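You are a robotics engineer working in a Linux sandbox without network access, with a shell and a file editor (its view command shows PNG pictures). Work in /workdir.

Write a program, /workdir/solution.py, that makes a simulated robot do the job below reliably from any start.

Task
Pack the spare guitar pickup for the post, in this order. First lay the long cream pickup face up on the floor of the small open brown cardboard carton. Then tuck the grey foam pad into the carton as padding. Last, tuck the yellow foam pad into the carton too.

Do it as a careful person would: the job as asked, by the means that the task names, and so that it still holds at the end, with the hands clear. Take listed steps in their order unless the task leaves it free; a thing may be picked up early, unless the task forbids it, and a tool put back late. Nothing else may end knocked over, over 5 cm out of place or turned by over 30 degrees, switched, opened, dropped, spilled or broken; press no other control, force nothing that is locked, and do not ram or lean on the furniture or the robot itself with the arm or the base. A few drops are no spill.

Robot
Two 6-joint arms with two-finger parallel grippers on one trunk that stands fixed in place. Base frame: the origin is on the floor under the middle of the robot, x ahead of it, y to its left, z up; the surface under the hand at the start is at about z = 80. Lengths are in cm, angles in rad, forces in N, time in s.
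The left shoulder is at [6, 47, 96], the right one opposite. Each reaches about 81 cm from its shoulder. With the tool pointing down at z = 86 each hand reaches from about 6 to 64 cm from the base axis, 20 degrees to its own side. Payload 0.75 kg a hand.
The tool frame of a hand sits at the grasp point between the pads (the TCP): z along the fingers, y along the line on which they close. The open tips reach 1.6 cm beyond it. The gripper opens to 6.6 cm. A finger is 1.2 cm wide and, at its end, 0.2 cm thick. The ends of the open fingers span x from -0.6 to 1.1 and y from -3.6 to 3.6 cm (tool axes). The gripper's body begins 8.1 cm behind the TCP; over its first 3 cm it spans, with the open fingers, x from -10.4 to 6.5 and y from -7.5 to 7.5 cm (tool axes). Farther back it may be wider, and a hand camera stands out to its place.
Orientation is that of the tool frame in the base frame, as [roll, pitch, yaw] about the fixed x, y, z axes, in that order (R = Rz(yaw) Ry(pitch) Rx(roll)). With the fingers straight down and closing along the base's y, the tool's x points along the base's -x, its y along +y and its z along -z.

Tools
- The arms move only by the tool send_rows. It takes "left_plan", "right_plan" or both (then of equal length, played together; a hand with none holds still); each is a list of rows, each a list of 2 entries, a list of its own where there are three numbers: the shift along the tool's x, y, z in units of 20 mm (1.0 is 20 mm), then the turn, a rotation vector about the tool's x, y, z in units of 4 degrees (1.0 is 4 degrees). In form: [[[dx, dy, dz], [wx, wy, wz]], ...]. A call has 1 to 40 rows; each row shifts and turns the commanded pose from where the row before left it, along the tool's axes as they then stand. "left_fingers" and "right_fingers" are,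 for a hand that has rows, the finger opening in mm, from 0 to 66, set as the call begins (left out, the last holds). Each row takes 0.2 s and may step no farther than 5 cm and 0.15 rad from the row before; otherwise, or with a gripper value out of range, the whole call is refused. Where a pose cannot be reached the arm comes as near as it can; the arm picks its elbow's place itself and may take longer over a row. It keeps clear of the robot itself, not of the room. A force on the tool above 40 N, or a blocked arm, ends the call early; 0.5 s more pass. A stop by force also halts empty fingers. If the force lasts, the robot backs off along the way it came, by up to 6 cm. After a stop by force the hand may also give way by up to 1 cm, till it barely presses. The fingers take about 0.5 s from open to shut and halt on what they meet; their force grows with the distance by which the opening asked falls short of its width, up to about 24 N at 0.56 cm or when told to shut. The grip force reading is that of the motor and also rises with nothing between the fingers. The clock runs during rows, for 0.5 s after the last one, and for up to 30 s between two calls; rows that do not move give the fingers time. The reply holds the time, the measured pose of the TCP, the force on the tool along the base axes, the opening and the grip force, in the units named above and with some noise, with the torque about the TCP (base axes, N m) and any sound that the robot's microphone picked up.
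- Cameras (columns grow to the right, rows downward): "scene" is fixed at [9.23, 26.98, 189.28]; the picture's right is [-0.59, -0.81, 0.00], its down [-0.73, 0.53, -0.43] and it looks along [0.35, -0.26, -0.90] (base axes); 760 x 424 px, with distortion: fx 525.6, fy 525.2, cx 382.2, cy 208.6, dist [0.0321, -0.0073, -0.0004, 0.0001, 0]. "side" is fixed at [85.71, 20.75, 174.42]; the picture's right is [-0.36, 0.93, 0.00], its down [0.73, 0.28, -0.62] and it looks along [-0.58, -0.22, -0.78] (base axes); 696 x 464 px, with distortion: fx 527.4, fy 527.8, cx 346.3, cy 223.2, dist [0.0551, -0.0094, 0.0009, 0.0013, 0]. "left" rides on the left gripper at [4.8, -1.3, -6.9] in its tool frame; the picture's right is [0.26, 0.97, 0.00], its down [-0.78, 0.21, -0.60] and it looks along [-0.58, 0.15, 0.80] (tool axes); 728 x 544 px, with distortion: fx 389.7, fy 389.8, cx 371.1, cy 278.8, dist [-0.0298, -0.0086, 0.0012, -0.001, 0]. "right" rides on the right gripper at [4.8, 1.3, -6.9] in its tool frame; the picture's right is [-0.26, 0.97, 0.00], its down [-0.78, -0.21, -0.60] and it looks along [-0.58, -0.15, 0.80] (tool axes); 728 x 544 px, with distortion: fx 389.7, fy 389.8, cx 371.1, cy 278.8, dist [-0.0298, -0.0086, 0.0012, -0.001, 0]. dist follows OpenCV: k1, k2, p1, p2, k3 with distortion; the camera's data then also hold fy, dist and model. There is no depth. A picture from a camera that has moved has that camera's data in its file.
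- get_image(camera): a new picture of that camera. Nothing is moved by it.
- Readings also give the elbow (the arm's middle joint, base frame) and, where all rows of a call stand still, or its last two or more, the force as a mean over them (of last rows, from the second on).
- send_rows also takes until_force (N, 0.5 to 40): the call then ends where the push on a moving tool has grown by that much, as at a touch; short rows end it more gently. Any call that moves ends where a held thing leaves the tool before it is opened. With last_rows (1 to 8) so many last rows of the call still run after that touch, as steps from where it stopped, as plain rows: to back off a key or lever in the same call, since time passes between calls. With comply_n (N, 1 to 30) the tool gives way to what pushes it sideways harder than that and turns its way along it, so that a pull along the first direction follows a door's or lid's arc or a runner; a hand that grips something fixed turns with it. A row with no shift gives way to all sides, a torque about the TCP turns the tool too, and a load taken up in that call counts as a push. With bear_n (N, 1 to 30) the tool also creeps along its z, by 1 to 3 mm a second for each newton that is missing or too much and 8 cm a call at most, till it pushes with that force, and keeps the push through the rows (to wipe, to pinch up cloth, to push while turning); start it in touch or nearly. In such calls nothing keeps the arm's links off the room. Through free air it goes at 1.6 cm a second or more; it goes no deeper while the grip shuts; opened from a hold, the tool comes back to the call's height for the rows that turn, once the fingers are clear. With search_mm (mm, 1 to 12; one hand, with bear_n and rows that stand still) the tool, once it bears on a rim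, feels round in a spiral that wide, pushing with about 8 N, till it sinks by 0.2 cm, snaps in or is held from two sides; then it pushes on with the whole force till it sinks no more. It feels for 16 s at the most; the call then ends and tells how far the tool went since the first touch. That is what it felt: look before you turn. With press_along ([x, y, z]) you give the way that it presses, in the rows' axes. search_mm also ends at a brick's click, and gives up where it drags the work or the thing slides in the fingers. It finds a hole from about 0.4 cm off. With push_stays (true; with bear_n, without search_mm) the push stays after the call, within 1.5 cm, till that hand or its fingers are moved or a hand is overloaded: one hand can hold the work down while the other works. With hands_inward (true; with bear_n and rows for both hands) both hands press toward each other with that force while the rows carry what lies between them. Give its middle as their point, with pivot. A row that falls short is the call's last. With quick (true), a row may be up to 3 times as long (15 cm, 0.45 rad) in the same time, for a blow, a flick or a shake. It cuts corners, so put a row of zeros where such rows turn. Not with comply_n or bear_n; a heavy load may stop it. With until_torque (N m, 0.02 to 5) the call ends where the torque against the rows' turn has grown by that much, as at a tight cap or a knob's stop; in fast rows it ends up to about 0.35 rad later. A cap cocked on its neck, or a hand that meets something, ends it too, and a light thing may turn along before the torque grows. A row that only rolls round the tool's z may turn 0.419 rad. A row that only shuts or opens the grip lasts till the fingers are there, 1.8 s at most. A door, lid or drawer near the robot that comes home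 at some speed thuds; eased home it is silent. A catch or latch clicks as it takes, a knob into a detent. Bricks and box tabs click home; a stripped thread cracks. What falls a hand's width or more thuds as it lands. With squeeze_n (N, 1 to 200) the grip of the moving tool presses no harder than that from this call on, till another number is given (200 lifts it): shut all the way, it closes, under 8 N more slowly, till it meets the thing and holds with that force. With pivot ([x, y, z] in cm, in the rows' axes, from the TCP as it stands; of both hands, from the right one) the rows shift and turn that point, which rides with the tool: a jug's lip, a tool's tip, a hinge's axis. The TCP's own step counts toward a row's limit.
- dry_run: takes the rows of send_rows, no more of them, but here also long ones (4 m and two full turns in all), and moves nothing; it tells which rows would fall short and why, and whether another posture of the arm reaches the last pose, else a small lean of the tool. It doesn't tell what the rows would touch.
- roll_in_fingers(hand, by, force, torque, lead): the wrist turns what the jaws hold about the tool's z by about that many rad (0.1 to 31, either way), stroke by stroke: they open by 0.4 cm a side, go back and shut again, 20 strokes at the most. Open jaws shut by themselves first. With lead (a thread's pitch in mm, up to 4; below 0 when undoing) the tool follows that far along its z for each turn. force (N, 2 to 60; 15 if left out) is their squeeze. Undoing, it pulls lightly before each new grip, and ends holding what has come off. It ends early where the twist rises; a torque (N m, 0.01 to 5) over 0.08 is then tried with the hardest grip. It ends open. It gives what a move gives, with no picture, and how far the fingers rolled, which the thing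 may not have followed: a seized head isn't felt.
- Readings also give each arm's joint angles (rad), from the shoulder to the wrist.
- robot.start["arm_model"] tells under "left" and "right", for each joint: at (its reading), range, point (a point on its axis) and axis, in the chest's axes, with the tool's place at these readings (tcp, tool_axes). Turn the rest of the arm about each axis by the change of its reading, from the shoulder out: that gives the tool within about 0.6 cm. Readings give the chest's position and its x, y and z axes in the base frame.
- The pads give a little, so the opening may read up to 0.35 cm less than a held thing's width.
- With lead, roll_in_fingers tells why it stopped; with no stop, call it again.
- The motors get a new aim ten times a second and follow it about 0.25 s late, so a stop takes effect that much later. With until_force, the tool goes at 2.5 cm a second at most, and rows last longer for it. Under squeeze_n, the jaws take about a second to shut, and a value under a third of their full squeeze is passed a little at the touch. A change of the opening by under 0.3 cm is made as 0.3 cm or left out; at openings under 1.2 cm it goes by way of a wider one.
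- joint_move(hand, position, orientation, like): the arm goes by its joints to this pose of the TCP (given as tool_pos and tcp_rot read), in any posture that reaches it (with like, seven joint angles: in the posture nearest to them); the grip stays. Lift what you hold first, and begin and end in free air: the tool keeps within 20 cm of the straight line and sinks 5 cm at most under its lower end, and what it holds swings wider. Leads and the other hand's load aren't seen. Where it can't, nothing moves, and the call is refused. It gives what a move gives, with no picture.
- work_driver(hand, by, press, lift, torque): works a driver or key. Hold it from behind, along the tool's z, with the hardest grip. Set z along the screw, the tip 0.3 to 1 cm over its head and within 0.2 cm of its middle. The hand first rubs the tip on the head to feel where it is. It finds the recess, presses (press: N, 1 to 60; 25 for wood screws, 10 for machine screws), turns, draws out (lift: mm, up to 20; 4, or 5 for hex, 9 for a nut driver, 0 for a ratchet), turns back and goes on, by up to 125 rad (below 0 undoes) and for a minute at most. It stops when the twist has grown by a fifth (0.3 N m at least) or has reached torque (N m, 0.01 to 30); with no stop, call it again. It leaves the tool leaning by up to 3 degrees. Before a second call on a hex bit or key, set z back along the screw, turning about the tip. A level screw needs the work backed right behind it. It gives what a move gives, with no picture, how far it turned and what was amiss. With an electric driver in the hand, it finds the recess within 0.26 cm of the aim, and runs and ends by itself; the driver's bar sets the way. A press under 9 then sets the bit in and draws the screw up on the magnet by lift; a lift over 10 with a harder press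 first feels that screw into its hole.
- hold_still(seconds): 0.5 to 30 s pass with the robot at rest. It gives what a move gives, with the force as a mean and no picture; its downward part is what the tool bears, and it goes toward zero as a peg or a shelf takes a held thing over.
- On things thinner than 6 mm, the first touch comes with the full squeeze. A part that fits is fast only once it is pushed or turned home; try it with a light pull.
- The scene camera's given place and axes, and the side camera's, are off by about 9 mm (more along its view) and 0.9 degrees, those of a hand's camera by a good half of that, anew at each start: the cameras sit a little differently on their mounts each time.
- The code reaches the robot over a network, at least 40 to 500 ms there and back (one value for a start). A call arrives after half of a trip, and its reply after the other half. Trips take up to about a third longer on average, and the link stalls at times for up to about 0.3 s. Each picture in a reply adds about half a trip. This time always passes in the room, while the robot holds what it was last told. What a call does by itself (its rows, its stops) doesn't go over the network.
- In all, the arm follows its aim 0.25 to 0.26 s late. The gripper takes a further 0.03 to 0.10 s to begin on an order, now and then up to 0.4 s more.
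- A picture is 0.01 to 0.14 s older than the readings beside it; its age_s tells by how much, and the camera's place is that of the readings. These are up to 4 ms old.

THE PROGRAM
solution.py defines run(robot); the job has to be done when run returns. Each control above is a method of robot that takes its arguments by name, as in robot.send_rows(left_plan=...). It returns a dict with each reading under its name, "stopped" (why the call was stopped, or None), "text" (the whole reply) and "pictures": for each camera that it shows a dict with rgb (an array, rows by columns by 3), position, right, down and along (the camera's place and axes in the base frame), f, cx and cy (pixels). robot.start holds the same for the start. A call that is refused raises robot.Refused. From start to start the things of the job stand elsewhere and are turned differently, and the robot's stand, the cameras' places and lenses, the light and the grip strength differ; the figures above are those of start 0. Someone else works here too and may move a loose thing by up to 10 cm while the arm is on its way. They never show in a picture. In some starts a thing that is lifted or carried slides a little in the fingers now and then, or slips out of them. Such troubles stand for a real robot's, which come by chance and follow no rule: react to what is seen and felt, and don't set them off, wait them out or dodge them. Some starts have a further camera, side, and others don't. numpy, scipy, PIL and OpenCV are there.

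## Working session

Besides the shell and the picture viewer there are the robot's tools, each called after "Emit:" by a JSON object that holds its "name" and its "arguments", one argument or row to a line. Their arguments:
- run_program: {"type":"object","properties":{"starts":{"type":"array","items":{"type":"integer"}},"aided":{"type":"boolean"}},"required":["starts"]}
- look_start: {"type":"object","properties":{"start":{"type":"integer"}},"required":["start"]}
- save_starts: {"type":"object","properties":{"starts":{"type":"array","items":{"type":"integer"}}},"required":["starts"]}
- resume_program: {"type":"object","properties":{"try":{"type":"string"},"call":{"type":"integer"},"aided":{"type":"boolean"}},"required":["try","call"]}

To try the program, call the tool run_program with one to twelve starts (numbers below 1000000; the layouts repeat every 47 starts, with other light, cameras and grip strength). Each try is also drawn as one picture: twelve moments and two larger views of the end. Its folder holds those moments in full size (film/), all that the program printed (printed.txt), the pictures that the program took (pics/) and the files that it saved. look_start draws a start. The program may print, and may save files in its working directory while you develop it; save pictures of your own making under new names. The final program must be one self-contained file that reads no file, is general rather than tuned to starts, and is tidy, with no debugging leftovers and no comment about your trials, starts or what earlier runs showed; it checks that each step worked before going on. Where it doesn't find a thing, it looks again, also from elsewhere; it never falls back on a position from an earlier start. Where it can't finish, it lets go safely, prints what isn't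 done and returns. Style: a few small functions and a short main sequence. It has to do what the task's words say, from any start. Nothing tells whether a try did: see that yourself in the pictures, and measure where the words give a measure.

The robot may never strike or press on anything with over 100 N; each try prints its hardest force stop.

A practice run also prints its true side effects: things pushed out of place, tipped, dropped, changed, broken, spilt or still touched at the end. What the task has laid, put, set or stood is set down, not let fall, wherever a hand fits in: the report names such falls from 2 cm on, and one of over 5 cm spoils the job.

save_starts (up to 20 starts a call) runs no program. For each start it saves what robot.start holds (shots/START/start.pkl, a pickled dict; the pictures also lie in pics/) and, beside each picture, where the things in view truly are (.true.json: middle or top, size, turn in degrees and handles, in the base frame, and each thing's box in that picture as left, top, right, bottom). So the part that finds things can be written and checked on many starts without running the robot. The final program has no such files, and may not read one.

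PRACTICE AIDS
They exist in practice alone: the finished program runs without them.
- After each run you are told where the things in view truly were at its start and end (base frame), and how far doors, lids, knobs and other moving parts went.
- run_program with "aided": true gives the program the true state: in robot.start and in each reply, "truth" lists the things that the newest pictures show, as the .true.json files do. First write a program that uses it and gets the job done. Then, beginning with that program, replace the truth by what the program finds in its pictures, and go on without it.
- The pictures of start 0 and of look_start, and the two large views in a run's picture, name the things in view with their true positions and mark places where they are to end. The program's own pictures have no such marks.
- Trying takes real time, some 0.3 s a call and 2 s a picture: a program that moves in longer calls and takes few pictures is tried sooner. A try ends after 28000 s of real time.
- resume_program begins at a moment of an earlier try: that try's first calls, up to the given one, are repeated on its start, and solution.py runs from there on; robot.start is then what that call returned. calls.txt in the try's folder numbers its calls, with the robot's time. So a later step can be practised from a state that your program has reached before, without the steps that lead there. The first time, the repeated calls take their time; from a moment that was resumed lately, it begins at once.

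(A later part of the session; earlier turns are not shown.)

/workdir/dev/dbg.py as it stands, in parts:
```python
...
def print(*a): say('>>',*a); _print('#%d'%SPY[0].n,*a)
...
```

```bash
cd /workdir/dev; cat job.py
```

```text
# ---------------------------------------------------------------- the job

FLOOR, RIM, INSIDE = 0.4, 3.6, 6.6
FLARE = 0.39

# tips: their height over the thing's foot; open, shut: openings round it and on it;
# entry, slot: where it passes the rim and where it ends, along the carton and across toward the pickup's side.
Way = namedtuple("Way", "tips open shut entry slot")
WAYS = {PICKUP: Way(0.5, 3.4, 0.0, (-0.5, 0.2), (-1.1, 2.25)),
        GREY: Way(1.7, 5.5, 3.0, (-1.7, -0.5), (-2.3, -0.9)),
        YELLOW: Way(1.8, 6.6, 3.6, (3.0, -0.4), (3.2, -0.8))}


class Job:
    """The two arms, where things were last seen, and the steps of the packing."""

    def __init__(self, robot):
        self.robot = robot
        self.arms = [Arm(robot, side) for side in ("left", "right")]
        self.packer, self.side = self.arms[0], 1
        self.where, self.packed, self.mistaken, self.padded = {}, [], [], False

    # ------------------------------------------------------------ looking

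    def overview(self):
        """Pictures of the fixed cameras with both arms out of the way."""
        for arm in self.arms:
            arm.park()
        cameras = [name for name in ("scene", "side") if name in self.robot.start["pictures"]]
        return [View(self.robot.get_image(camera=name)["pictures"][name]) for name in cameras]

    def lookouts(self):
        """Pictures of the bench, set by set, from ever new places."""
        yield self.overview() + [arm.look() for arm in self.arms]
        for y in (22, 42, 8):
            views = []
            for arm in self.arms:
                arm.go(flat([28, y * np.sign(arm.chain.shoulder[1]), BENCH], 0), [0, 0, 20], (0, 0))
                views.append(arm.look())
                arm.park()
            yield views

    def search(self, shapes):
        """Finds roughly where things lie, passing over places that a close look has ruled out."""
        for views in self.lookouts():
            for shape in shapes:
                wrong = [T for mistaken, T in self.mistaken if mistaken is shape]
                found = [(score - 0.3 * any(apart(T, other) < 4 for other in wrong), T)
                         for view in views for score, T in candidates(view, shape)]
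                score, T = max(found, key=lambda one: one[0])
                if score > 0.5:
                    self.where[shape] = aligned(T, self.ends if shape is CARTON and self.packed else T)
            shapes = [shape for shape in shapes if shape not in self.where]
            if not shapes:
                return
        raise Trouble(f"the {shapes[0].name} is nowhere to be seen")

    def approach(self, arm, shape, tips, lean, slack, **options):
        """Takes the fingertips to a point by a thing, again and again until a look finds the thing unmoved."""
        for _ in range(5):
            frame = self.where[shape]
            if tips[2] < 6 and length(carry(frame, tips) - carry(arm.at, TIP)) > 5:
                arm.rise(7)
            arm.go(frame, tips, lean, **options)
            view = arm.look()
            if arm.held:
                self.check_hold(arm, view)
            loose = tips[2] > 8 and not (shape is CARTON and (arm.held or self.padded and arm.levelled))
            fit = recognise(view, shape, frame, need=0.55 if shape is CARTON else 0.65, **({} if loose else {"lean": 0.015, "tint": 0}))
            if fit is None:
                self.mistaken.append((shape, self.where.pop(shape)))
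                raise Trouble(f"the {shape.name} is not where it was")
            clear = fit.seen > 0.7 and min(fit.ends, fit.sides) > 0.85 and not arm.held
            level = shape is CARTON and clear and not (self.padded and arm.levelled)
            T = aligned(arm.level(view, fit.pose) if level else fit.pose, frame)
            still = apart(frame, T) < slack and abs(yaw_of(inv(frame) @ T)) < 0.2
            if not (still and arm.held):
                self.where[shape] = T
            if still:
                return view
        raise Trouble(f"the {shape.name} does not lie still")

    def check_hold(self, arm, view):
        """Makes sure that the held thing is still in the fingers, and hides it in the view."""
        shape, T = arm.held, arm.at @ arm.in_hand
        if not arm.gripping:
            raise Trouble(f"the {shape.name} is not in the fingers")
        note_hold(arm, view)
        ring = outline(shape._replace(length=shape.length + (1.4 if shape is PICKUP else 0.4)), 24)[0]
        view.hide(carry(T, np.vstack([ring, ring + UP * shape.height])), 6)

    # ------------------------------------------------------------ planning

    def use(self, arm):
        for other in self.arms:
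            if other is not arm:
                other.park()

    def slot(self, place, height):
        return np.array([place[0], self.side * place[1], height])

    def plan(self):
        """Chooses the packing arm and, while the carton is empty, which way round it is filled."""
        options = []
        for arm in self.arms:
            for yaw in (0,) if self.packed else (0, np.pi):
                frame = self.where[CARTON] @ flat([0, 0, 0], yaw)
                cost = np.mean([arm.lean(frame, [u, 0, 7])[0] for u in (-2, 3)])
                cost += 0.02 * sum(min(arm.best_grip(self.where[s], 0)[0], 10) for s in WAYS if s in self.where)
                options.append((cost if arm is self.packer and not yaw else 1.1 * cost + 0.1, arm, frame))
        _, self.packer, self.where[CARTON] = min(options, key=lambda option: option[0])
        self.ends = self.where[CARTON]
        if not self.packed:
            self.side = 1 if carry(inv(self.ends), self.packer.chain.shoulder)[1] > 0 else -1

    def lean_for(self, shape, pitch=0.0):
        return self.packer.lean(self.where[CARTON], self.slot(WAYS[shape].entry, 7), (pitch, 0))[1]

    def survey(self, shape):
        """Looks into the carton with the packing arm's empty hand."""
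        if CARTON not in self.where:
            self.search([CARTON])
        for _ in range(3):
            self.plan()
            arm, frame = self.packer, self.where[CARTON]
            self.use(arm)
            view = self.approach(arm, CARTON, [-3, 0, 10], self.lean_for(shape), 1.2, opening=WIDE)
            self.plan()
            if self.packer is arm and abs(yaw_of(inv(frame) @ self.where[CARTON])) < 1.5:
                return view
        raise Trouble("no arm gets a good look at the carton")

    def room(self):
        """For every place on the map, how much bare bench there is around it."""
        bare = np.zeros(MAP.shape[:2])
        for view in self.overview():
            _, T = candidates(view, CARTON)[0]
            if CARTON in self.where and apart(T, self.where[CARTON]) < 5:
                view.place[:2, 3] += self.where[CARTON][:2, 3] - T[:2, 3]
            plain = cv2.medianBlur(from_above(view, likeness(view, PLAIN), 0), 5) > 0.5
            bare += np.where(plain, 1, -2) * (from_above(view, np.ones(view.hidden.shape), 0) > 0.5)
        return cv2.distanceTransform((bare > 0).astype(np.uint8), cv2.DIST_L2, 5) * CELL

    def spot(self, arm, lean, pitch, room):
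        """A bare place where one arm can set a thing down and the packing arm takes it easily."""
        options = []
        for place, free in zip(MAP[::6, ::6].reshape(-1, 2), room[::6, ::6].ravel()):
            if free > 3.5 and 25 < place[0] < 50 and apart(flat([*place, 0], 0), pose(arm.chain.shoulder)) < 64:
                for turned in (-0.6, 0, 0.6, np.pi - 0.6, np.pi, np.pi + 0.6):
                    T = flat([*place, BENCH], self.packer.bearing(pose([*place, 0])) + turned)
                    cost = 4 * arm.lean(T, [0, 0, 3], lean)[0] + self.packer.best_grip(T, pitch)[0]
                    options.append((cost + 0.6 * max(7 - free, 0) ** 2 + 0.01 * apart(T, arm.at), T))
        if not options:
            raise Trouble("there is no bare place on the bench")
        return min(options, key=lambda option: option[0])[1]

    # ------------------------------------------------------------ handling

    def pick_up(self, arm, shape, pitch):
        """Takes a thing that has just been seen from near and lifts it clear."""
        way = WAYS[shape]
        _, lean, self.where[shape] = arm.best_grip(self.where[shape], pitch)
        self.approach(arm, shape, UP * way.tips + backward(lean) * (7 - way.tips), lean, 0.9)
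        self.approach(arm, shape, UP * way.tips + backward(lean) * (4.3 - way.tips), lean, 0.6, opening=way.open)
        arm.go(self.where[shape], UP * way.tips, lean, within=0.45)
        fit = recognise(arm.look(), shape, self.where[shape], need=0.4, tint=0, radius=0, lean=0.015)
        if fit is None or length(carry(inv(fit.pose) @ arm.at, TIP) - UP * way.tips) > 0.85:
            raise Trouble(f"the {shape.name} is not between the fingers")
        x, _, z = (inv(arm.at) @ fit.pose)[:3, 3]
        arm.held, arm.in_hand = shape, pose([x, 0, z], hand(np.eye(4), [0, 0, 0], (lean[0], 0))[:3, :3].T)
        arm.taken = self.where[shape], lean
        arm.fingers(way.shut)
        note_hold(arm, arm.look())
        arm.rise(way.tips + 5.5)
        self.check_hold(arm, arm.look())
        return lean[0]

    def carrying(self, arm, point, lean):
        """Where the fingertips are when the held thing's foot is at a point."""
        return point + hand(np.eye(4), [0, 0, 0], lean)[:3, :3] @ (TIP - arm.in_hand[:3, 3])

    def set_down(self, arm, T, lean):
        shape = arm.held
        arm.go(T, self.carrying(arm, UP * 5.5, lean), lean)
        arm.go(T, self.carrying(arm, UP * 0.8, lean), lean)
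        arm.go(T, self.carrying(arm, UP * -0.1, lean), lean, touching=True)
        arm.held, self.where[shape] = None, T
        arm.fingers(WAYS[shape].open)
        arm.rise(8)

    def fetch(self, shape):
        """Gets a thing into the packing hand, by way of a nearer place on the bench if it lies badly for that hand."""
        pitch, limit = self.lean_for(shape)[0], 2.0
        for _ in range(4):
            if shape not in self.where:
                self.search([shape])
            costs = {arm: arm.best_grip(self.where[shape], pitch if arm is self.packer else 0)[0] for arm in self.arms}
            direct = costs[self.packer] < limit
            arm = self.packer if direct else min(costs, key=costs.get)
            room = None if direct else self.room()
            self.use(arm)
            _, lean, self.where[shape] = arm.best_grip(self.where[shape], pitch if direct else 0)
            self.approach(arm, shape, [-2.5, 0, 11], lean, 2.0, opening=WIDE)
            if direct and arm.best_grip(self.where[shape], pitch)[0] < limit + 2:
                return self.pick_up(arm, shape, pitch)
            if not direct:
                lean = (self.pick_up(arm, shape, 0), 0)
                self.set_down(arm, self.spot(arm, lean, pitch, room), lean)
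                limit = 30.0
        raise Trouble(f"the {shape.name} cannot be brought within reach")

    def put_in(self, shape, pitch):
        """Lowers the held thing into the carton and lets go of it."""
        arm, way, lean = self.packer, WAYS[shape], self.lean_for(shape, pitch)
        entry, slot = way.entry, way.slot
        if shape is PICKUP:
            entry = (entry[0], entry[1] - 3.2 * np.tan(self.side * lean[1]))
            slot = (slot[0], entry[1] + 0.3)
        beside = np.array([-1.7, 4.5 * np.sign(arm.mount[1, 3]), RIM]) + 4.5 * backward(lean)
        self.approach(arm, CARTON, beside, lean, 0.9)
        arm.go(self.where[CARTON], self.carrying(arm, self.slot(entry, RIM + 1.0), lean), lean, within=0.6)
        view = arm.look()
        self.check_hold(arm, view)
        fit = fit_shape(view, CARTON, self.where[CARTON], (28, 20, 12, 7, 4), lean=0.02, shift=0.3)
        note_fit("hover", CARTON, fit)
        if fit.sides < 0.6 or apart(fit.pose, self.where[CARTON]) > 1.2:
            raise Trouble("the carton has shifted")
        frame = self.where[CARTON] = aligned(fit.pose, self.where[CARTON])
        foot = FLOOR + 0.05 if shape is PICKUP else FLOOR + 0.35 + 2 * np.sin(abs(lean[1]))
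        self.padded = shape is not PICKUP
        arm.go(frame, self.carrying(arm, self.slot(entry, RIM - 0.8), lean), lean)
        arm.go(frame, self.carrying(arm, self.slot(slot, 2.1), lean), lean, touching=shape is not PICKUP)
        arm.go(frame, self.carrying(arm, self.slot(slot, foot), lean), lean, touching=True)
        note_pic(arm)
        self.let_go(arm)

    def let_go(self, arm):
        """Opens the fingers step by step on the way up, so that they never stay wedged in the carton."""
        wanted, arm.held = arm.held.width + 0.5, None
        for _ in range(6):
            height = carry(arm.at, TIP)[2] - BENCH
            opening = min(wanted, INSIDE - 0.55 - 2 * np.tan(FLARE) * max(RIM - height, 0))
            if opening > arm.opening + 0.25:
                arm.fingers(opening)
            note_pic(arm)
            if arm.opening < opening - 0.15:
                arm.fingers(arm.opening - 0.35)
            if arm.opening > wanted - 0.5:
                break
            arm.rise(height + 0.5, touching=True)
        arm.rise(7, touching=True)

    # ------------------------------------------------------------ in the carton

    def lying(self, view, shape):
        """A thing's pose in the carton's frame, or None if it is not in there."""
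        frame = self.where[CARTON]
        guess = frame @ pose(self.slot(WAYS[shape].slot, FLOOR))
        fit = recognise(view, shape._replace(solid=False), guess, need=0.4, radius=8, above=4.0, lean=0.15)
        T = None if fit is None else inv(frame) @ fit.pose
        note_lying(shape, fit, T)
        if fit is not None and abs(T[0, 3]) < 4.5 and abs(T[1, 3]) < 2.8:
            return T

    def spread(self, T):
        """Slides the pickup against its wall by opening the fingers between it and the wall opposite."""
        arm, frame, lean = self.packer, self.where[CARTON], self.lean_for(PICKUP)
        roll = self.side * lean[1]
        height, drop = 1.0 + abs(np.sin(roll)), 1.5 * np.sin(roll)
        behind = 0.2 + (RIM - height - drop) * max(np.tan(FLARE - roll), 0) / np.cos(lean[0])
        ahead = 0.2 + (FLOOR + PICKUP.height - height + drop) * np.tan(FLARE + roll) / np.cos(lean[0])
        low, high = behind - INSIDE / 2, WAYS[PICKUP].slot[1] - PICKUP.width / 2 - ahead
        start = (T[0, 3], min(self.side * T[1, 3] - PICKUP.width / 2 - ahead - 0.4, (low + high) / 2))
        arm.go(frame, self.slot(start, 4.5), lean, opening=0)
        arm.go(frame, self.slot(start, height), lean, within=0.6)
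        arm.go(frame, self.slot((start[0], (low + high) / 2), height), lean, touching=True)
        arm.fingers((high - low) / np.cos(roll) + 0.15)
        note_pic(arm)
        arm.fingers(1.4)
        arm.rise(7)

    def press(self, shape, T):
        """Tucks a pad down with the fingertips, toward the side that stands highest."""
        arm, frame, lean = self.packer, self.where[CARTON], self.lean_for(shape)
        place = np.clip(T[:2, 3] + np.clip(4 * T[2, :2], -0.7, 0.7), [-4, -1.1], [4, 1.1])
        arm.go(frame, [*place, 6.5], lean, opening=2.4)
        arm.go(frame, [*place, 4.5], lean)
        arm.go(frame, [*place, RIM - 1.6], lean, touching=True)
        note_pic(arm)
        arm.rise(7)

    def recover(self):
        """Empties the hands safely and lifts them after a step went wrong."""
        for arm in self.arms:
            if arm.held and arm.gripping:
                arm.rise(8)
                self.set_down(arm, *arm.taken)
            elif arm.held:
                self.where[arm.held] = aligned(pose([*arm.at[:2, 3], BENCH]) @ pose(axes=(arm.at @ arm.in_hand)[:3, :3]), arm.at)
                arm.held = None
            if not arm.parked:
                arm.rise(8)

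    def pack(self, shape):
        """Gets one thing into its place in the carton, whatever state earlier attempts left."""
        settled = 0
        for _ in range(9):
            try:
                T = self.lying(self.survey(shape), shape)
                if T is None:
                    self.put_in(shape, self.fetch(shape))
                    self.where.pop(shape)
                    continue
                if shape not in self.packed:
                    self.packed.append(shape)
                if shape is PICKUP and settled < 2 and length(T[:2, 3] - self.slot(WAYS[shape].slot, 0)[:2]) > 0.45:
                    self.spread(T)
                elif shape is not PICKUP and settled < 3 and carry(T, outline(shape)[0] + UP * shape.height)[:, 2].max() > RIM:
                    self.press(shape, T)
                else:
                    return
                settled += 1
            except Trouble as trouble:
                print("Trying again:", trouble)
                self.recover()
        raise Trouble(f"the {shape.name} is not in the carton")


def run(robot):
    job = Job(robot)
    try:
        job.search([CARTON, *WAYS])
        for shape in WAYS:
            job.pack(shape)
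    except Trouble as trouble:
        print("Not done:", trouble)
    for arm in job.arms:
        arm.park()
```

```bash
cd /workdir/dev; cat dbg.py ed.py pics.py lay.py; ls /workdir /workdir/runs
```

```text
import pickle as _pk
np.set_printoptions(precision=2, suppress=True, linewidth=200)
LOG=[]; MOVES=[]; TRUTH={}; LINES=[]; SPY=[None]
NM={CARTON.name:'open screw carton',PICKUP.name:'cream spare pickup',GREY.name:'grey foam cleaning pad',YELLOW.name:'yellow foam wax applicator'}
_print=print
def say(*a): LINES.append('#%d t%.0f '%(SPY[0].n,SPY[0].clock)+' '.join(str(x) for x in a))
def print(*a): say('>>',*a); _print('#%d'%SPY[0].n,*a)
def tpose(shape):
    t=TRUTH[NM[shape.name]]
    if 'corners' in t:
        c=np.array(t['corners']); a=c[1]-c[0]+c[2]-c[3]; b=c[2]-c[1]+c[3]-c[0]
        if (length(a)<length(b))!=(shape.name==YELLOW.name): a=b
        y=np.arctan2(a[1],a[0])
    else: y=np.radians(t['yaw'])
    return flat([*t['centre'][:2],80],y)
def truth_line(job):
    if NM[CARTON.name] not in TRUTH: return ''
    C=aligned(tpose(CARTON),getattr(job,'ends',np.eye(4))); o='TRUTH carton %s %.0f z%.1f'%(C[:2,3],np.degrees(yaw_of(C)),TRUTH[NM[CARTON.name]]['centre'][2])
    for sh in (PICKUP,GREY,YELLOW):
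        if NM[sh.name] not in TRUTH: continue
        t=TRUTH[NM[sh.name]]; r=inv(C)@aligned(tpose(sh),C)
        if length(r[:2,3])<8: o+=' | %s %s z%.1f yaw%.0f top%s %s'%(sh.name[:4],r[:2,3]*[1,job.side],t['centre'][2],np.degrees(yaw_of(r)),t.get('top_z') or t['foot_top_z'][1],t.get('tilt',''))
    return o
class Spy:
    def __init__(s,robot):
        s.r=robot; s.start=dict(robot.start); s.Refused=robot.Refused; s.clock=0; s.n=0; s.pic=0; s.note(robot.start); SPY[0]=s
        if NOSIDE: s.start['pictures']={k:v for k,v in s.start['pictures'].items() if k!='side'}
    def note(s,r):
        s.clock=r.get('clock',s.clock); s.last=r if 'clock' in r else s.last
        for t in r.get('truth',[]): TRUTH[t['name']]=t
        return r
    def __getattr__(s,k):
        def f(**kw):
            s.n+=1; r=s.note(getattr(s.r,k)(**kw))
            if r.get('stopped'): say('TEXT',r['text'][:400])
            return r
        return f
NOSIDE=True
_move=Arm.move
def _m(self,goal,*a,**kw):
    try: _move(self,goal,*a,**kw)
    finally:
        L=self.robot.last
        say('  ',self.side[0],'to',carry(goal,TIP),'err',carry(self.at,TIP)-carry(goal,TIP),'rot %.1f'%np.degrees(length(turn_of(inv(goal)@self.at))),'tilt %.0f'%np.degrees(np.arccos(min(1,-goal[2,2]))),'F',np.round(L[self.side+'_ft_force']),'o',self.opening,L[self.side+'_gripper_force'])
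Arm.move=_m
_look=Arm.look
def _l(self):
    v=_look(self); v.n=self.robot.n
    LOG.append(dict(n=v.n,side=self.side,at=self.at,mount=self.mount,opening=self.opening,held=self.held and self.held.name,in_hand=self.in_hand,truth=dict(TRUTH),where={k.name:T for k,T in JOB[0].where.items()},jside=JOB[0].side,tags=[]))
    return v
Arm.look=_l
def fs(fit): return 'None' if fit is None else '%s yaw %.0f tilt %.1f e%.2f s%.2f seen%.2f'%(fit.pose[:3,3],np.degrees(yaw_of(fit.pose)),np.degrees(tilt_of(fit.pose)),fit.ends,fit.sides,fit.seen)
def note_fit(tag,shape,fit): say('   fit',tag,shape.name,fs(fit)); LOG[-1]['tags'].append((tag,shape.name,fit and tuple(fit)))
_rec=recognise
def recognise(view,shape,guess,**kw):
    fit=_rec(view,shape,guess,**kw); note_fit('rec',shape,fit)
    if fit: LINES[-1]+=' col%.2f'%coloured(view,shape,fit.pose)
    return fit
def note_hold(arm,view):
    T=arm.at@arm.in_hand; fit=fit_shape(view,arm.held,T,(30,20,12,7,4),lean=.15,shift=1.); d=inv(T)@fit.pose
    say('   hold',arm.held.name,d[:3,3],np.degrees(turn_of(d)).round(),'e%.2f s%.2f col%.2f'%(fit.ends,fit.sides,coloured(view,arm.held,T)),'in_hand',arm.in_hand[:3,3],'true',carry(inv(arm.at),TRUTH[NM[arm.held.name]]['centre']) if TRUTH else '',TRUTH.get(NM[arm.held.name],{}).get('tilt',''))
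def note_pic(arm): arm.look(); say('   pic o',arm.opening,truth_line(JOB[0]))
def note_lying(shape,fit,T):
    LOG[-1]['tags'].append(('lying',shape.name,T))
    say('   lying',shape.name,None if T is None else (T[:3,3]*[1,JOB[0].side,1],np.degrees(turn_of(T)).round()),'droop',np.degrees(JOB[0].packer.droop),truth_line(JOB[0]))
JOB=[None]; _init=Job.__init__
def _i(self,robot): JOB[0]=self; _init(self,robot)
Job.__init__=_i
def _wrap(name):
    f=getattr(Job,name)
    def g(self,*a,**k):
        say('==',name,*[getattr(x,'name',getattr(x,'side','')) if not isinstance(x,np.ndarray) else '' for x in a]); r=f(self,*a,**k)
        if name=='search': say('   where',{k.name:T[:2,3] for k,T in self.where.items()})
        if name=='spot': say('   spot',r[:2,3],np.degrees(yaw_of(r)))
        return r
    setattr(Job,name,g)
for _n in ('search','survey','fetch','pick_up','set_down','spot','put_in','let_go','spread','press','recover'): _wrap(_n)
_run=run
def run(robot):
    try: _run(Spy(robot))
    finally:
        _print('end t%.0f'%SPY[0].clock,JOB[0].packer.side,truth_line(JOB[0]))
        open('log.txt','w').write('\n'.join(LINES)); _pk.dump(LOG,open('log.pkl','wb')); _pk.dump(MOVES,open('moves.pkl','wb'))
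def sub(f,a,b):
    s=open(f).read(); assert s.count(a)==1,(f,a,s.count(a)); open(f,'w').write(s.replace(a,b))
def between(f,a,b,new):
    s=open(f).read(); i=s.index(a); j=s.index(b,i) if b else len(s); open(f,'w').write(s[:i]+new+s[j:])
import sys,glob,os,pickle,cv2,numpy as np
def picmap(run):
    calls=[l.split() for l in open(f'/workdir/runs/{run}/calls.txt')]
    ns=[int(c[0]) for c in calls if len(c)>3 and c[3].startswith('get_image')]
    fs=sorted(f for f in glob.glob(f'/workdir/runs/{run}/pics/*.png') if not os.path.basename(f).startswith('000'))
    return dict(zip(ns,fs))
if __name__=='__main__':
    cols,sc=int(sys.argv[1]),float(sys.argv[2]); ims=[]
    for a in sys.argv[3:]:
        if '_' in a: run=a; m=picmap(run); continue
        im=cv2.resize(cv2.imread(m[int(a)]),(int(728*sc),int(544*sc)),interpolation=cv2.INTER_AREA); cv2.putText(im,run[4:]+' '+a,(4,16),0,.5,(0,255,0),1); ims.append(im)
    while len(ims)%cols: ims.append(ims[0]*0)
    cv2.imwrite('/tmp/m1.png',np.vstack([np.hstack(ims[i:i+cols]) for i in range(0,len(ims),cols)]))
import json,glob,pickle,numpy as np
exec(open('vis.py').read())
NM={CARTON.name:'open screw carton',PICKUP.name:'cream spare pickup',GREY.name:'grey foam cleaning pad',YELLOW.name:'yellow foam wax applicator'}
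def tp(t):
    if 'corners' in t:
        c=np.array(t['corners']); a=c[1]-c[0]+c[2]-c[3]; b=c[2]-c[1]+c[3]-c[0]
        if length(a)<length(b): a=b
        y=np.arctan2(a[1],a[0])
    else: y=np.radians(t['yaw'])
    return flat([*t['centre'][:2],80],(y+np.pi/2)%np.pi-np.pi/2)
def layout(k):
    T={}
    for f in glob.glob(f'/workdir/shots/{k}/pics/*.true.json'):
        for t in json.load(open(f))['things']: T[t['name']]=t
    return {n:tp(T[m]) for n,m in NM.items() if m in T},T
if __name__=='__main__':
  for k in range(34):
    L,T=layout(k); o='%2d'%k
    for n in NM:
        if n not in L: o+=' | --'; continue
        p=L[n][:2,3]; o+=' | %s %3.0f,%3.0f'%(n[0],*p)
        for s in (47,-47):
            d=p-[6,s]; a=abs((np.degrees(yaw_of(L[n])-np.arctan2(d[1],d[0]))+90)%180-90)
            o+=' %2.0f/%2.0f'%(length(d),a) if length(d)<72 else '   -  '
    print(o)
/workdir:
dev
pics
runs
shots
solution.py
start0
summ.py

/workdir/runs:
003_start0
004_start19
005_start19
006_start13
006_start19
007_start11
007_start13
007_start19
008_start11
008_start13
008_start16
008_start4
```

View /workdir/start0/pics/000_scene.png

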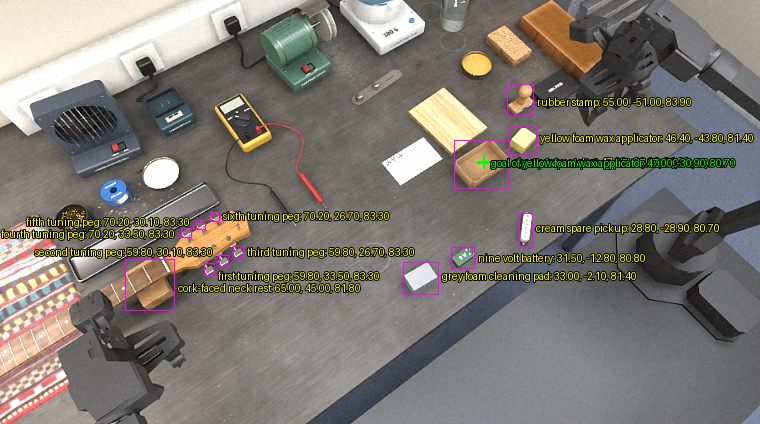

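```bash
cd /workdir/runs/008_start4; ls . film; cat printed.txt; grep -n "put_in yellow" log.txt; sed -n '/put_in yellow/,$p' log.txt | cut -c1-330
```

```text
.:
calls.txt
film
film.png
log.pkl
log.txt
moves.pkl
pics
printed.txt
solution.py

film:
00_0s.png
01_15s.png
02_31s.png
03_48s.png
04_65s.png
05_86s.png
06_98s.png
07_109s.png
08_131s.png
09_151s.png
10_181s.png
11_211s.png
#99 Trying again: the yellow pad is not where it was
end t211 left TRUTH carton [47.9 15.8] -64 z81.8 | pick [-1.05  2.16] z81.1 yaw-2 top81.9 0 | grey [-2.2  -1.19] z81.8 yaw1 top83.2  | yell [ 3.12 -0.7 ] z82.6 yaw3 top84.5 
150:#118 t158 == put_in yellow pad 
#118 t158 == put_in yellow pad 
#119 t160    l to [42.84 15.06 88.35] err [-0.24  0.2   0.13] rot 0.8 tilt 0 F [ 17. -15.  -1.] o 3.5 3.1
#120 t160    hold yellow pad [-0.08 -0.35  0.12] [0. 0. 0.] e0.77 s0.39 col0.93 in_hand [0.39 0.   3.4 ] true [0.16 0.02 2.08] 
#120 t160    fit rec carton [47.51 16.02 80.02] yaw -61 tilt 0.5 e1.00 s1.00 seen0.50 col0.57
#121 t163    l to [49.4  13.2  86.64] err [-0.03  0.12  0.07] rot 0.7 tilt 0 F [-21.  15.  -2.] o 3.5 2.7
#122 t163    hold yellow pad [-0.09 -0.34  0.14] [-0.  0.  0.] e0.70 s0.39 col0.89 in_hand [0.39 0.   3.4 ] true [0.09 0.01 2.12] 
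#122 t163    fit hover carton [47.35 15.64 80.18] yaw -62 tilt 0.4 e0.20 s1.00 seen0.33
#123 t165    l to [49.12 13.13 84.78] err [-0.09  0.27 -0.83] rot 0.3 tilt 0 F [ 3. -2.  6.] o 3.5 2.8
#124 t166    l to [49.56 13.14 84.08] err [-0.09 -0.04 -0.18] rot 0.3 tilt 0 F [-22.  15.  -1.] o 3.5 2.8
#125 t167    l to [49.56 13.14 82.73] err [-0.1   0.07 -0.2 ] rot 0.6 tilt 0 F [-17.  11.   2.] o 3.5 2.4
#126 t167    pic o 3.5 TRUTH carton [47.6 15.6] -66 z81.8 | pick [-0.98  2.19] z81.1 yaw0 top81.9 0 | grey [-2.18 -0.75] z81.8 yaw3 top83.2  | yell [ 3.19 -0.77] z82.2 yaw-2 top83.7 
#126 t167 == let_go left
#128 t169    pic o 4.9 TRUTH carton [47.9 15.6] -65 z82.1 | pick [-1.1   2.13] z81.7 yaw-2 top82.5 6 | grey [-2.18 -1.01] z82.0 yaw1 top83.6  | yell [ 3.12 -0.53] z82.7 yaw-4 top84.5 
#130 t173    l to [49.44 13.26 83.03] err [ 0.14 -0.04  0.62] rot 0.3 tilt 1 F [-1.  1. -9.] o 4.39 1.5
#132 t174    pic o 5.59 TRUTH carton [48.1 15.6] -64 z81.8 | pick [-1.14  2.11] z81.1 yaw-2 top81.9 0 | grey [-2.2  -0.96] z81.8 yaw2 top83.2  | yell [ 2.95 -0.57] z82.5 yaw-1 top84.6 
#133 t176    l to [49.61 13.19 87.  ] err [ 0.12 -0.07  0.57] rot 0.5 tilt 0 F [-1. -1. -8.] o 5.59 0.0
#133 t176 == survey yellow pad
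#134 t178    l to [45.95 18.3  90.18] err [-0.02 -0.02  0.97] rot 0.7 tilt 0 F [ 18. -14.   1.] o 6.59 0.0
#135 t178    fit rec carton [48.06 15.72 80.24] yaw -60 tilt 0.4 e0.96 s1.00 seen1.00 col0.72
#135 t178    fit rec yellow pad [48.52 14.1  82.81] yaw -61 tilt 12.8 e0.59 s0.78 seen1.00 col0.92
#135 t178    lying yellow pad (array([1.63, 0.4 , 2.56]), array([-13.,   2.,  -1.])) droop [ 3.49 -1.    0.  ] TRUTH carton [48.1 15.6] -64 z81.8 | pick [-1.14  2.11] z81.1 yaw-2 top81.9 0 | grey [-2.2  -0.96] z81.8 yaw2 top83.2  | yell [ 2.95 -0.57] z82.5 yaw-1 top84.6 
#135 t178 == press yellow pad 
#136 t181    l to [47.83 13.9  86.74] err [-0.09  0.09 -0.15] rot 0.5 tilt 0 F [-19.  15.  -2.] o 2.38 0.1
#137 t182    l to [47.83 13.9  84.74] err [-0.09 -0.08 -0.38] rot 0.3 tilt 0 F [ 2. -2.  6.] o 2.38 0.1
#138 t184    l to [47.83 13.9  82.24] err [ 0.01 -0.14  0.36] rot 0.5 tilt 0 F [ 3. -2.  8.] o 2.38 0.1
#139 t184    pic o 2.38 TRUTH carton [48.1 15.6] -64 z81.8 | pick [-1.14  2.11] z81.1 yaw-2 top81.9 0 | grey [-2.2  -0.96] z81.8 yaw1 top83.2  | yell [ 2.99 -0.66] z82.0 yaw0 top84.0 
#140 t186    l to [47.84 13.75 87.  ] err [0.24 0.05 0.41] rot 0.3 tilt 0 F [ 5. -5. -7.] o 2.38 0.0
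#140 t186 == survey yellow pad
#141 t188    l to [46.57 18.32 90.24] err [-0.08 -0.09 -0.02] rot 0.4 tilt 0 F [ 20. -15.  -0.] o 6.57 0.2
#142 t188    fit rec carton [48.1  15.71 80.25] yaw -60 tilt 0.1 e0.96 s1.00 seen1.00 col0.70
#142 t188    fit rec yellow pad [48.25 14.26 83.29] yaw -57 tilt 20.5 e0.62 s0.74 seen1.00 col0.88
#142 t188    lying yellow pad (array([1.33, 0.59, 3.04]), array([-20.,   2.,   3.])) droop [ 3.49 -1.    0.  ] TRUTH carton [48.1 15.6] -64 z81.8 | pick [-1.14  2.11] z81.1 yaw-2 top81.9 0 | grey [-2.16 -1.05] z81.8 yaw1 top83.2  | yell [ 2.99 -0.66] z82.5 yaw4 top84.6 
#142 t188 == press yellow pad 
#143 t190    l to [47.72 14.18 86.75] err [0.   0.03 0.21] rot 0.4 tilt 0 F [-18.  14.  -2.] o 2.38 0.1
#144 t192    l to [47.72 14.18 84.75] err [-0.02  0.04 -0.21] rot 0.3 tilt 0 F [ 4. -2.  6.] o 2.38 0.1
#145 t193    l to [47.72 14.18 82.25] err [ 0.08 -0.09  0.38] rot 0.3 tilt 0 F [ 4. -2.  7.] o 2.38 0.1
#146 t193    pic o 2.38 TRUTH carton [48.1 15.6] -64 z81.8 | pick [-1.05  2.16] z81.1 yaw-2 top81.9 0 | grey [-2.16 -1.05] z81.8 yaw1 top83.2  | yell [ 3.12 -0.7 ] z82.0 yaw5 top84.0 
#147 t196    l to [47.8  14.09 87.  ] err [ 0.01  0.06 -0.18] rot 0.4 tilt 0 F [-1. -0. -9.] o 2.38 0.1
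#147 t196 == survey yellow pad
#148 t197    l to [46.61 18.31 90.25] err [ 0.02 -0.07  0.18] rot 0.6 tilt 0 F [ 20. -14.   0.] o 6.57 0.0
#149 t197    fit rec carton [48.09 15.69 80.25] yaw -60 tilt 0.2 e0.94 s1.00 seen1.00 col0.68
#149 t197    fit rec yellow pad [49.58 13.42 81.95] yaw -59 tilt 11.0 e0.59 s0.80 seen1.00 col0.88
#149 t197    lying yellow pad (array([ 2.71, -0.16,  1.7 ]), array([ -5., -10.,   1.])) droop [ 3.49 -1.    0.  ] TRUTH carton [48.1 15.6] -64 z81.8 | pick [-1.05  2.16] z81.1 yaw-2 top81.9 0 | grey [-2.16 -1.05] z81.8 yaw1 top83.2  | yell [ 2.99 -0.66] z82.5 yaw5 top84.6 
#149 t197 == press yellow pad 
#150 t200    l to [49.59 12.66 86.75] err [ 0.16  0.06 -0.06] rot 0.1 tilt 0 F [-22.  17.  -3.] o 2.41 0.1
#151 t201    l to [49.59 12.66 84.75] err [ 0.12 -0.01  0.41] rot 0.3 tilt 0 F [ 5. -2.  6.] o 2.41 0.1
#152 t203    l to [49.59 12.66 82.25] err [-0.01 -0.27  0.5 ] rot 0.5 tilt 0 F [ 5. -4.  8.] o 2.41 0.1
#153 t203    pic o 2.41 TRUTH carton [48.1 15.6] -64 z81.8 | pick [-1.14  2.11] z81.1 yaw-2 top81.9 0 | grey [-2.2  -1.19] z81.8 yaw1 top83.2  | yell [ 3.03 -0.75] z81.9 yaw6 top83.9 
#154 t205    l to [49.57 12.39 87.  ] err [-0.15  0.06 -0.53] rot 0.6 tilt 0 F [ 15. -12.  -4.] o 2.41 0.1
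#154 t205 == survey yellow pad
#155 t207    l to [46.59 18.29 90.25] err [-0.1  -0.11 -0.06] rot 0.3 tilt 0 F [ 20. -14.  -0.] o 6.59 0.0
#156 t207    fit rec carton [47.88 15.9  80.23] yaw -60 tilt 0.3 e1.00 s1.00 seen1.00 col0.72
#156 t207    fit rec yellow pad [49.13 13.93 82.21] yaw -56 tilt 11.4 e0.77 s0.72 seen1.00 col0.88
#156 t207    lying yellow pad (array([ 2.34, -0.11,  1.98]), array([-11.,  -3.,   3.])) droop [ 3.49 -1.    0.  ] TRUTH carton [47.9 15.8] -64 z81.8 | pick [-1.05  2.16] z81.1 yaw-2 top81.9 0 | grey [-2.2  -1.19] z81.8 yaw1 top83.2  | yell [ 3.12 -0.7 ] z82.6 yaw3 top84.5 
#157 t211    l to [ 24.    49.99 100.  ] err [-0.34  0.06 -0.03] rot 1.4 tilt 0 F [11.  1.  3.] o 6.59 0.1
```

```bash
cd /workdir/dev; grep -n "lying\|pic o" ../runs/008_start13/log.txt | tail -12 | cut -c1-300; python3 pics.py 3 0.62 008_start4 122 126 128 132 135 156
```

```text
54:#43 t70    lying pickup (array([-0.92,  2.29,  0.4 ]), array([ 1., -1., -0.])) droop [ 0.76 -0.17  0.  ] TRUTH carton [45.6 -1.4] 66 z81.8 | pick [-0.93  2.32] z81.1 yaw-1 top81.9 0
59:#45 t71    lying grey pad None droop [0.87 0.08 0.  ] TRUTH carton [45.6 -1.4] 66 z81.8 | pick [-0.93  2.32] z81.1 yaw-1 top81.9 0
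108:#89 t135    pic o 2.88 TRUTH carton [45.6 -1.6] 65 z81.8 | pick [-0.97  2.31] z81.1 yaw0 top81.9 0 | grey [-2.3  -0.74] z82.0 yaw-1 top83.5 
110:#91 t137    pic o 4.48 TRUTH carton [45.9 -1.8] 67 z81.8 | pick [-0.85  2.25] z81.1 yaw-1 top81.9 0 | grey [-2.14 -0.58] z81.8 yaw-2 top83.2 
116:#94 t142    lying grey pad (array([-2.23, -0.92,  0.27]), array([-1., -0., -3.])) droop [0.87 0.08 0.  ] TRUTH carton [45.9 -1.8] 67 z81.8 | pick [-0.85  2.25] z81.1 yaw-1 top81.9 0 | grey [-2.25 -0.85] z81.8 yaw-4 top83.2 
121:#96 t144    lying yellow pad None droop [0.87 0.08 0.  ] TRUTH carton [45.9 -1.8] 67 z81.8 | pick [-0.85  2.25] z81.1 yaw-1 top81.9 0 | grey [-2.25 -0.85] z81.8 yaw-4 top83.2 
147:#118 t168    pic o 3.45 TRUTH carton [45.9 -1.8] 67 z81.8 | pick [-0.85  2.25] z81.1 yaw-1 top81.9 0 | grey [-2.21 -0.94] z81.8 yaw-3 top83.2  | yell [ 2.9  -0.94] z81.9 yaw0 top83.4 
149:#120 t170    pic o 5.04 TRUTH carton [46.6 -2. ] 69 z81.8 | pick [-0.95  2.2 ] z81.1 yaw1 top81.9 0 | grey [-2.2  -0.95] z81.8 yaw0 top83.2  | yell [ 3.   -0.56] z82.1 yaw2 top83.5 
151:#123 t174    pic o 5.45 TRUTH carton [46.6 -2. ] 70 z81.8 | pick [-1.01  2.19] z81.1 yaw-0 top81.9 0 | grey [-2.29 -0.73] z81.8 yaw2 top83.2  | yell [ 2.99 -0.61] z82.4 yaw1 top83.9 
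157:#126 t178    lying yellow pad (array([ 2.98, -1.  ,  1.39]), array([-12., -12.,  -1.])) droop [0.87 0.08 0.  ] TRUTH carton [46.6 -2. ] 70 z81.8 | pick [-1.01  2.19] z81.1 yaw-0 top81.9 0 | grey [-2.29 -0.73] z81.8 yaw2 top83.2  | yell [ 3.06 -0.8 ] z82.7 yaw-1 top84.6 
162:#130 t184    pic o 2.35 TRUTH carton [46.5 -2. ] 71 z81.8 | pick [-1.   2.3] z81.1 yaw0 top81.9 0 | grey [-2.17 -0.75] z81.8 yaw2 top83.2  | yell [ 3.14 -0.82] z81.7 yaw-0 top83.3 
168:#133 t189    lying yellow pad (array([ 2.99, -0.64,  0.54]), array([ 5.,  1., -1.])) droop [0.87 0.08 0.  ] TRUTH carton [46.5 -2. ] 71 z81.8 | pick [-1.   2.3] z81.1 yaw0 top81.9 0 | grey [-2.17 -0.75] z81.8 yaw2 top83.2  | yell [ 3.04 -0.86] z81.9 yaw0 top83.4 
```

View /tmp/m1.png

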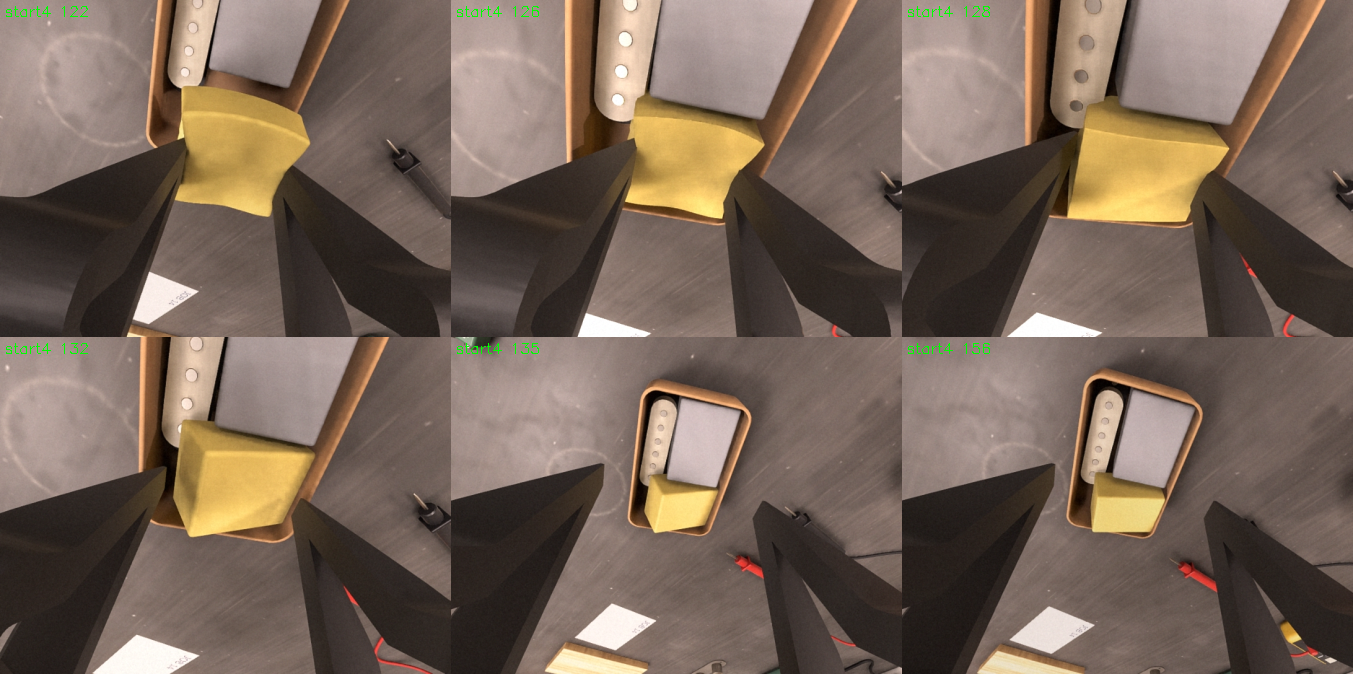

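```bash
cd /workdir/dev; cat xlib.py | head -30; head -20 e3.py; sed -n 110,135p ../runs/008_start4/calls.txt | cut -c1-200; python3 - <<'E'
import pickle
L=pickle.load(open('/workdir/runs/008_start4/log.pkl','rb'))
for l in L:
    if l['n'] in (122,126,135):
        for k,t in l['truth'].items():
            if 'yellow' in k or 'pickup' in k or 'carton' in k: print(l['n'],t)
E
```

```text
import pickle
np.set_printoptions(precision=2, suppress=True, linewidth=180)
LOG=[]
def nominal(side):
    s=1 if side=='right' else -1
    a=np.array([-0.578,-0.155*s,0.801]); a/=np.linalg.norm(a); r=np.array([-0.2588*s,0.9659,0]); r-=a*(a@r); r/=np.linalg.norm(r)
    return pose([4.77,1.27*s,-6.93],np.c_[r,np.cross(a,r),a])
class Arm:
    def __init__(s,robot,side):
        s.robot,s.side=robot,side; s.chain=Chain(robot.start,side); s.read(robot.start); s.cmd=s.T.copy(); s.E=np.eye(3)
        s.mount,q=fit_mount(View(robot.start['pictures'][side],nominal(side)),s.open); print('mount',s.mount[:3,3],q)
    def read(s,r):
        s.r=r; s.T=pose(r[s.side+'_tool_pos'],Rotation.from_euler('xyz',r[s.side+'_tcp_rot']).as_matrix()); s.q=np.array(r[s.side+'_joint angles'])[JOINTS]; s.open=r[s.side+'_opening']
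    def send(s,G,f=None,step=2.,still=0,tag='',**kw):
        rv=turn_of(inv(s.cmd)@G); d=G[:3,3]-s.cmd[:3,3]
        n=int(max(1,np.ceil(length(d)/step),np.ceil(length(rv)/.12)))
        rows=[[list((s.cmd[:3,:3]@turn(rv*i/n)).T@d/n/2),list(np.degrees(rv)/n/4)] for i in range(n)]+[[[0,0,0],[0,0,0]]]*still
        if f is not None: kw[s.side+'_fingers']=f
        q0=s.q
        for i in range(0,len(rows),40): r=s.robot.send_rows(**{s.side+'_plan':rows[i:i+40]},**kw)
        s.cmd=G.copy(); s.read(r); qc=s.chain.inverse(G,s.chain.inverse(s.T,s.q)); qm=s.chain.inverse(s.T,s.q)
        LOG.append(('move',dict(tag=tag,side=s.side,q0=q0,q=s.q,qm=qm,qc=qc,cmd=G,T=s.T,t=r['clock'],F=r[s.side+'_ft_force'])))
        print(tag,r['clock'],G[:3,3],'err',s.T[:3,3]-G[:3,3],'dq',((s.q-q0)*1000).round(),'lag',((qc-qm)*1000).round(),'F',r[s.side+'_ft_force'],'o',s.open,r[s.side+'_gripper_force'],r['stopped'] or '')
        return r
    def true(s): return pose(s.T[:3,3],s.E@s.T[:3,:3])
    def go(s,G,n=1,**kw):
        G=pose(G[:3,3],s.E.T@G[:3,:3]); s.send(G,**kw)
        for i in range(n-1):
            s.send(pose(s.cmd[:3,3]+G[:3,3]-s.T[:3,3],G[:3,:3]@s.T[:3,:3].T@s.cmd[:3,:3]),tag='  fix')
    def look(s,tag):
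def track(arm,shape,guess,trust=0.,held=None,**kw):
    v=arm.look()
    if held is not None:
        sh,H=held; ring=outline(sh._replace(length=sh.length+(1.4 if sh is PICKUP else .4)),24)[0]; v.hide(carry(arm.at@H,np.vstack([ring,ring+UP*sh.height])),8)
    T,seen,found=fit_shape(v,shape,guess,**kw)
    T=arm.level(T,trust)
    print('   see',shape.name,T[:3,3],np.degrees([yaw_of(T),tilt_of(T)]),round(seen,2),round(found,2),'droop',np.degrees(arm.droop))
    return levelled(T),v
BIG=(60,40,30,20,12,7,4)
def pick(a,sh,spin,tips,o1,o2,x=0):
    T=tpose(sh)@flat([0,0,0],spin)
    if abs(a.split(hand(T,[0,0,0]))[3]-a.bearing(T))>np.pi/2: T=T@flat([0,0,0],np.pi)
    a.move(raised(a.at,92-a.at[2,3]),15); a.move(hand(T,[-1,0,10]),15,opening=WIDE)
    T=track(a,sh,T@flat([0,0,0],-spin),0.,reaches=BIG)[0]@flat([0,0,0],spin)
    a.move(hand(T,[x,0,7]))
    T=track(a,sh,T@flat([0,0,0],-spin),0.,lean=.02)[0]@flat([0,0,0],spin)
    a.settle(hand(T,[x,0,4.6]))
    T=track(a,sh,T@flat([0,0,0],-spin),0.,lean=.02)[0]@flat([0,0,0],spin)
    a.settle(hand(T,[x,0,tips]),opening=o1)
    T=track(a,sh,T@flat([0,0,0],-spin),0.,lean=.02)[0]
110 150.9 s get_image
111 152.4 s send_rows
112 152.5 s get_image
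113 154.0 s send_rows
114 154.1 s get_image
115 155.6 s send_rows
116 155.6 s get_image
117 158.0 s send_rows
118 158.0 s get_image
119 160.5 s send_rows
120 160.6 s get_image
121 163.0 s send_rows
122 163.1 s get_image
123 164.6 s send_rows
124 165.8 s send_rows
125 167.2 s send_rows
126 167.3 s get_image
127 168.7 s send_rows
128 168.8 s get_image
129 170.7 s send_rows
130 172.9 s send_rows
131 174.1 s send_rows
132 174.2 s get_image
133 176.4 s send_rows
134 178.4 s send_rows
135 178.5 s get_image
122 {'name': 'cream spare pickup', 'centre': [45.2, 15.6, 81.1], 'size': [8.4, 2.1, 1.5], 'yaw': -66.0, 'tilt': 0, 'foot_top_z': [80.4, 81.9]}
122 {'name': 'open screw carton', 'centre': [47.6, 15.6, 81.8], 'size': [11.2, 7.2, 3.6], 'yaw': -66.0, 'tilt': 0, 'foot_top_z': [80.0, 83.6]}
122 {'name': 'yellow foam wax applicator', 'centre': [49.5, 13.1, 86.2], 'corners': [[52.2, 12.5, 85.7], [50.8, 15.6, 85.7], [46.7, 13.7, 85.7], [48.2, 10.6, 85.7]], 'top_z': 87.7}
126 {'name': 'cream spare pickup', 'centre': [45.2, 15.6, 81.1], 'size': [8.4, 2.1, 1.5], 'yaw': -66.0, 'tilt': 0, 'foot_top_z': [80.4, 81.9]}
126 {'name': 'open screw carton', 'centre': [47.6, 15.6, 81.8], 'size': [11.2, 7.2, 3.6], 'yaw': -66.0, 'tilt': 0, 'foot_top_z': [80.0, 83.6]}
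126 {'name': 'yellow foam wax applicator', 'centre': [49.6, 13.0, 82.2], 'corners': [[52.3, 12.4, 81.5], [50.9, 15.5, 81.6], [47.0, 13.9, 81.7], [48.2, 10.6, 81.5]], 'top_z': 83.7}
135 {'name': 'cream spare pickup', 'centre': [45.7, 15.7, 81.1], 'size': [8.4, 2.1, 1.5], 'yaw': -66.0, 'tilt': 0, 'foot_top_z': [80.4, 81.9]}
135 {'name': 'open screw carton', 'centre': [48.1, 15.6, 81.8], 'size': [11.2, 7.2, 3.6], 'yaw': -64.0, 'tilt': 0, 'foot_top_z': [80.0, 83.6]}
135 {'name': 'yellow foam wax applicator', 'centre': [49.9, 13.2, 82.5], 'corners': [[52.9, 12.7, 82.5], [51.4, 15.8, 82.6], [46.9, 13.7, 82.6], [48.4, 10.5, 82.4]], 'top_z': 84.6}
```

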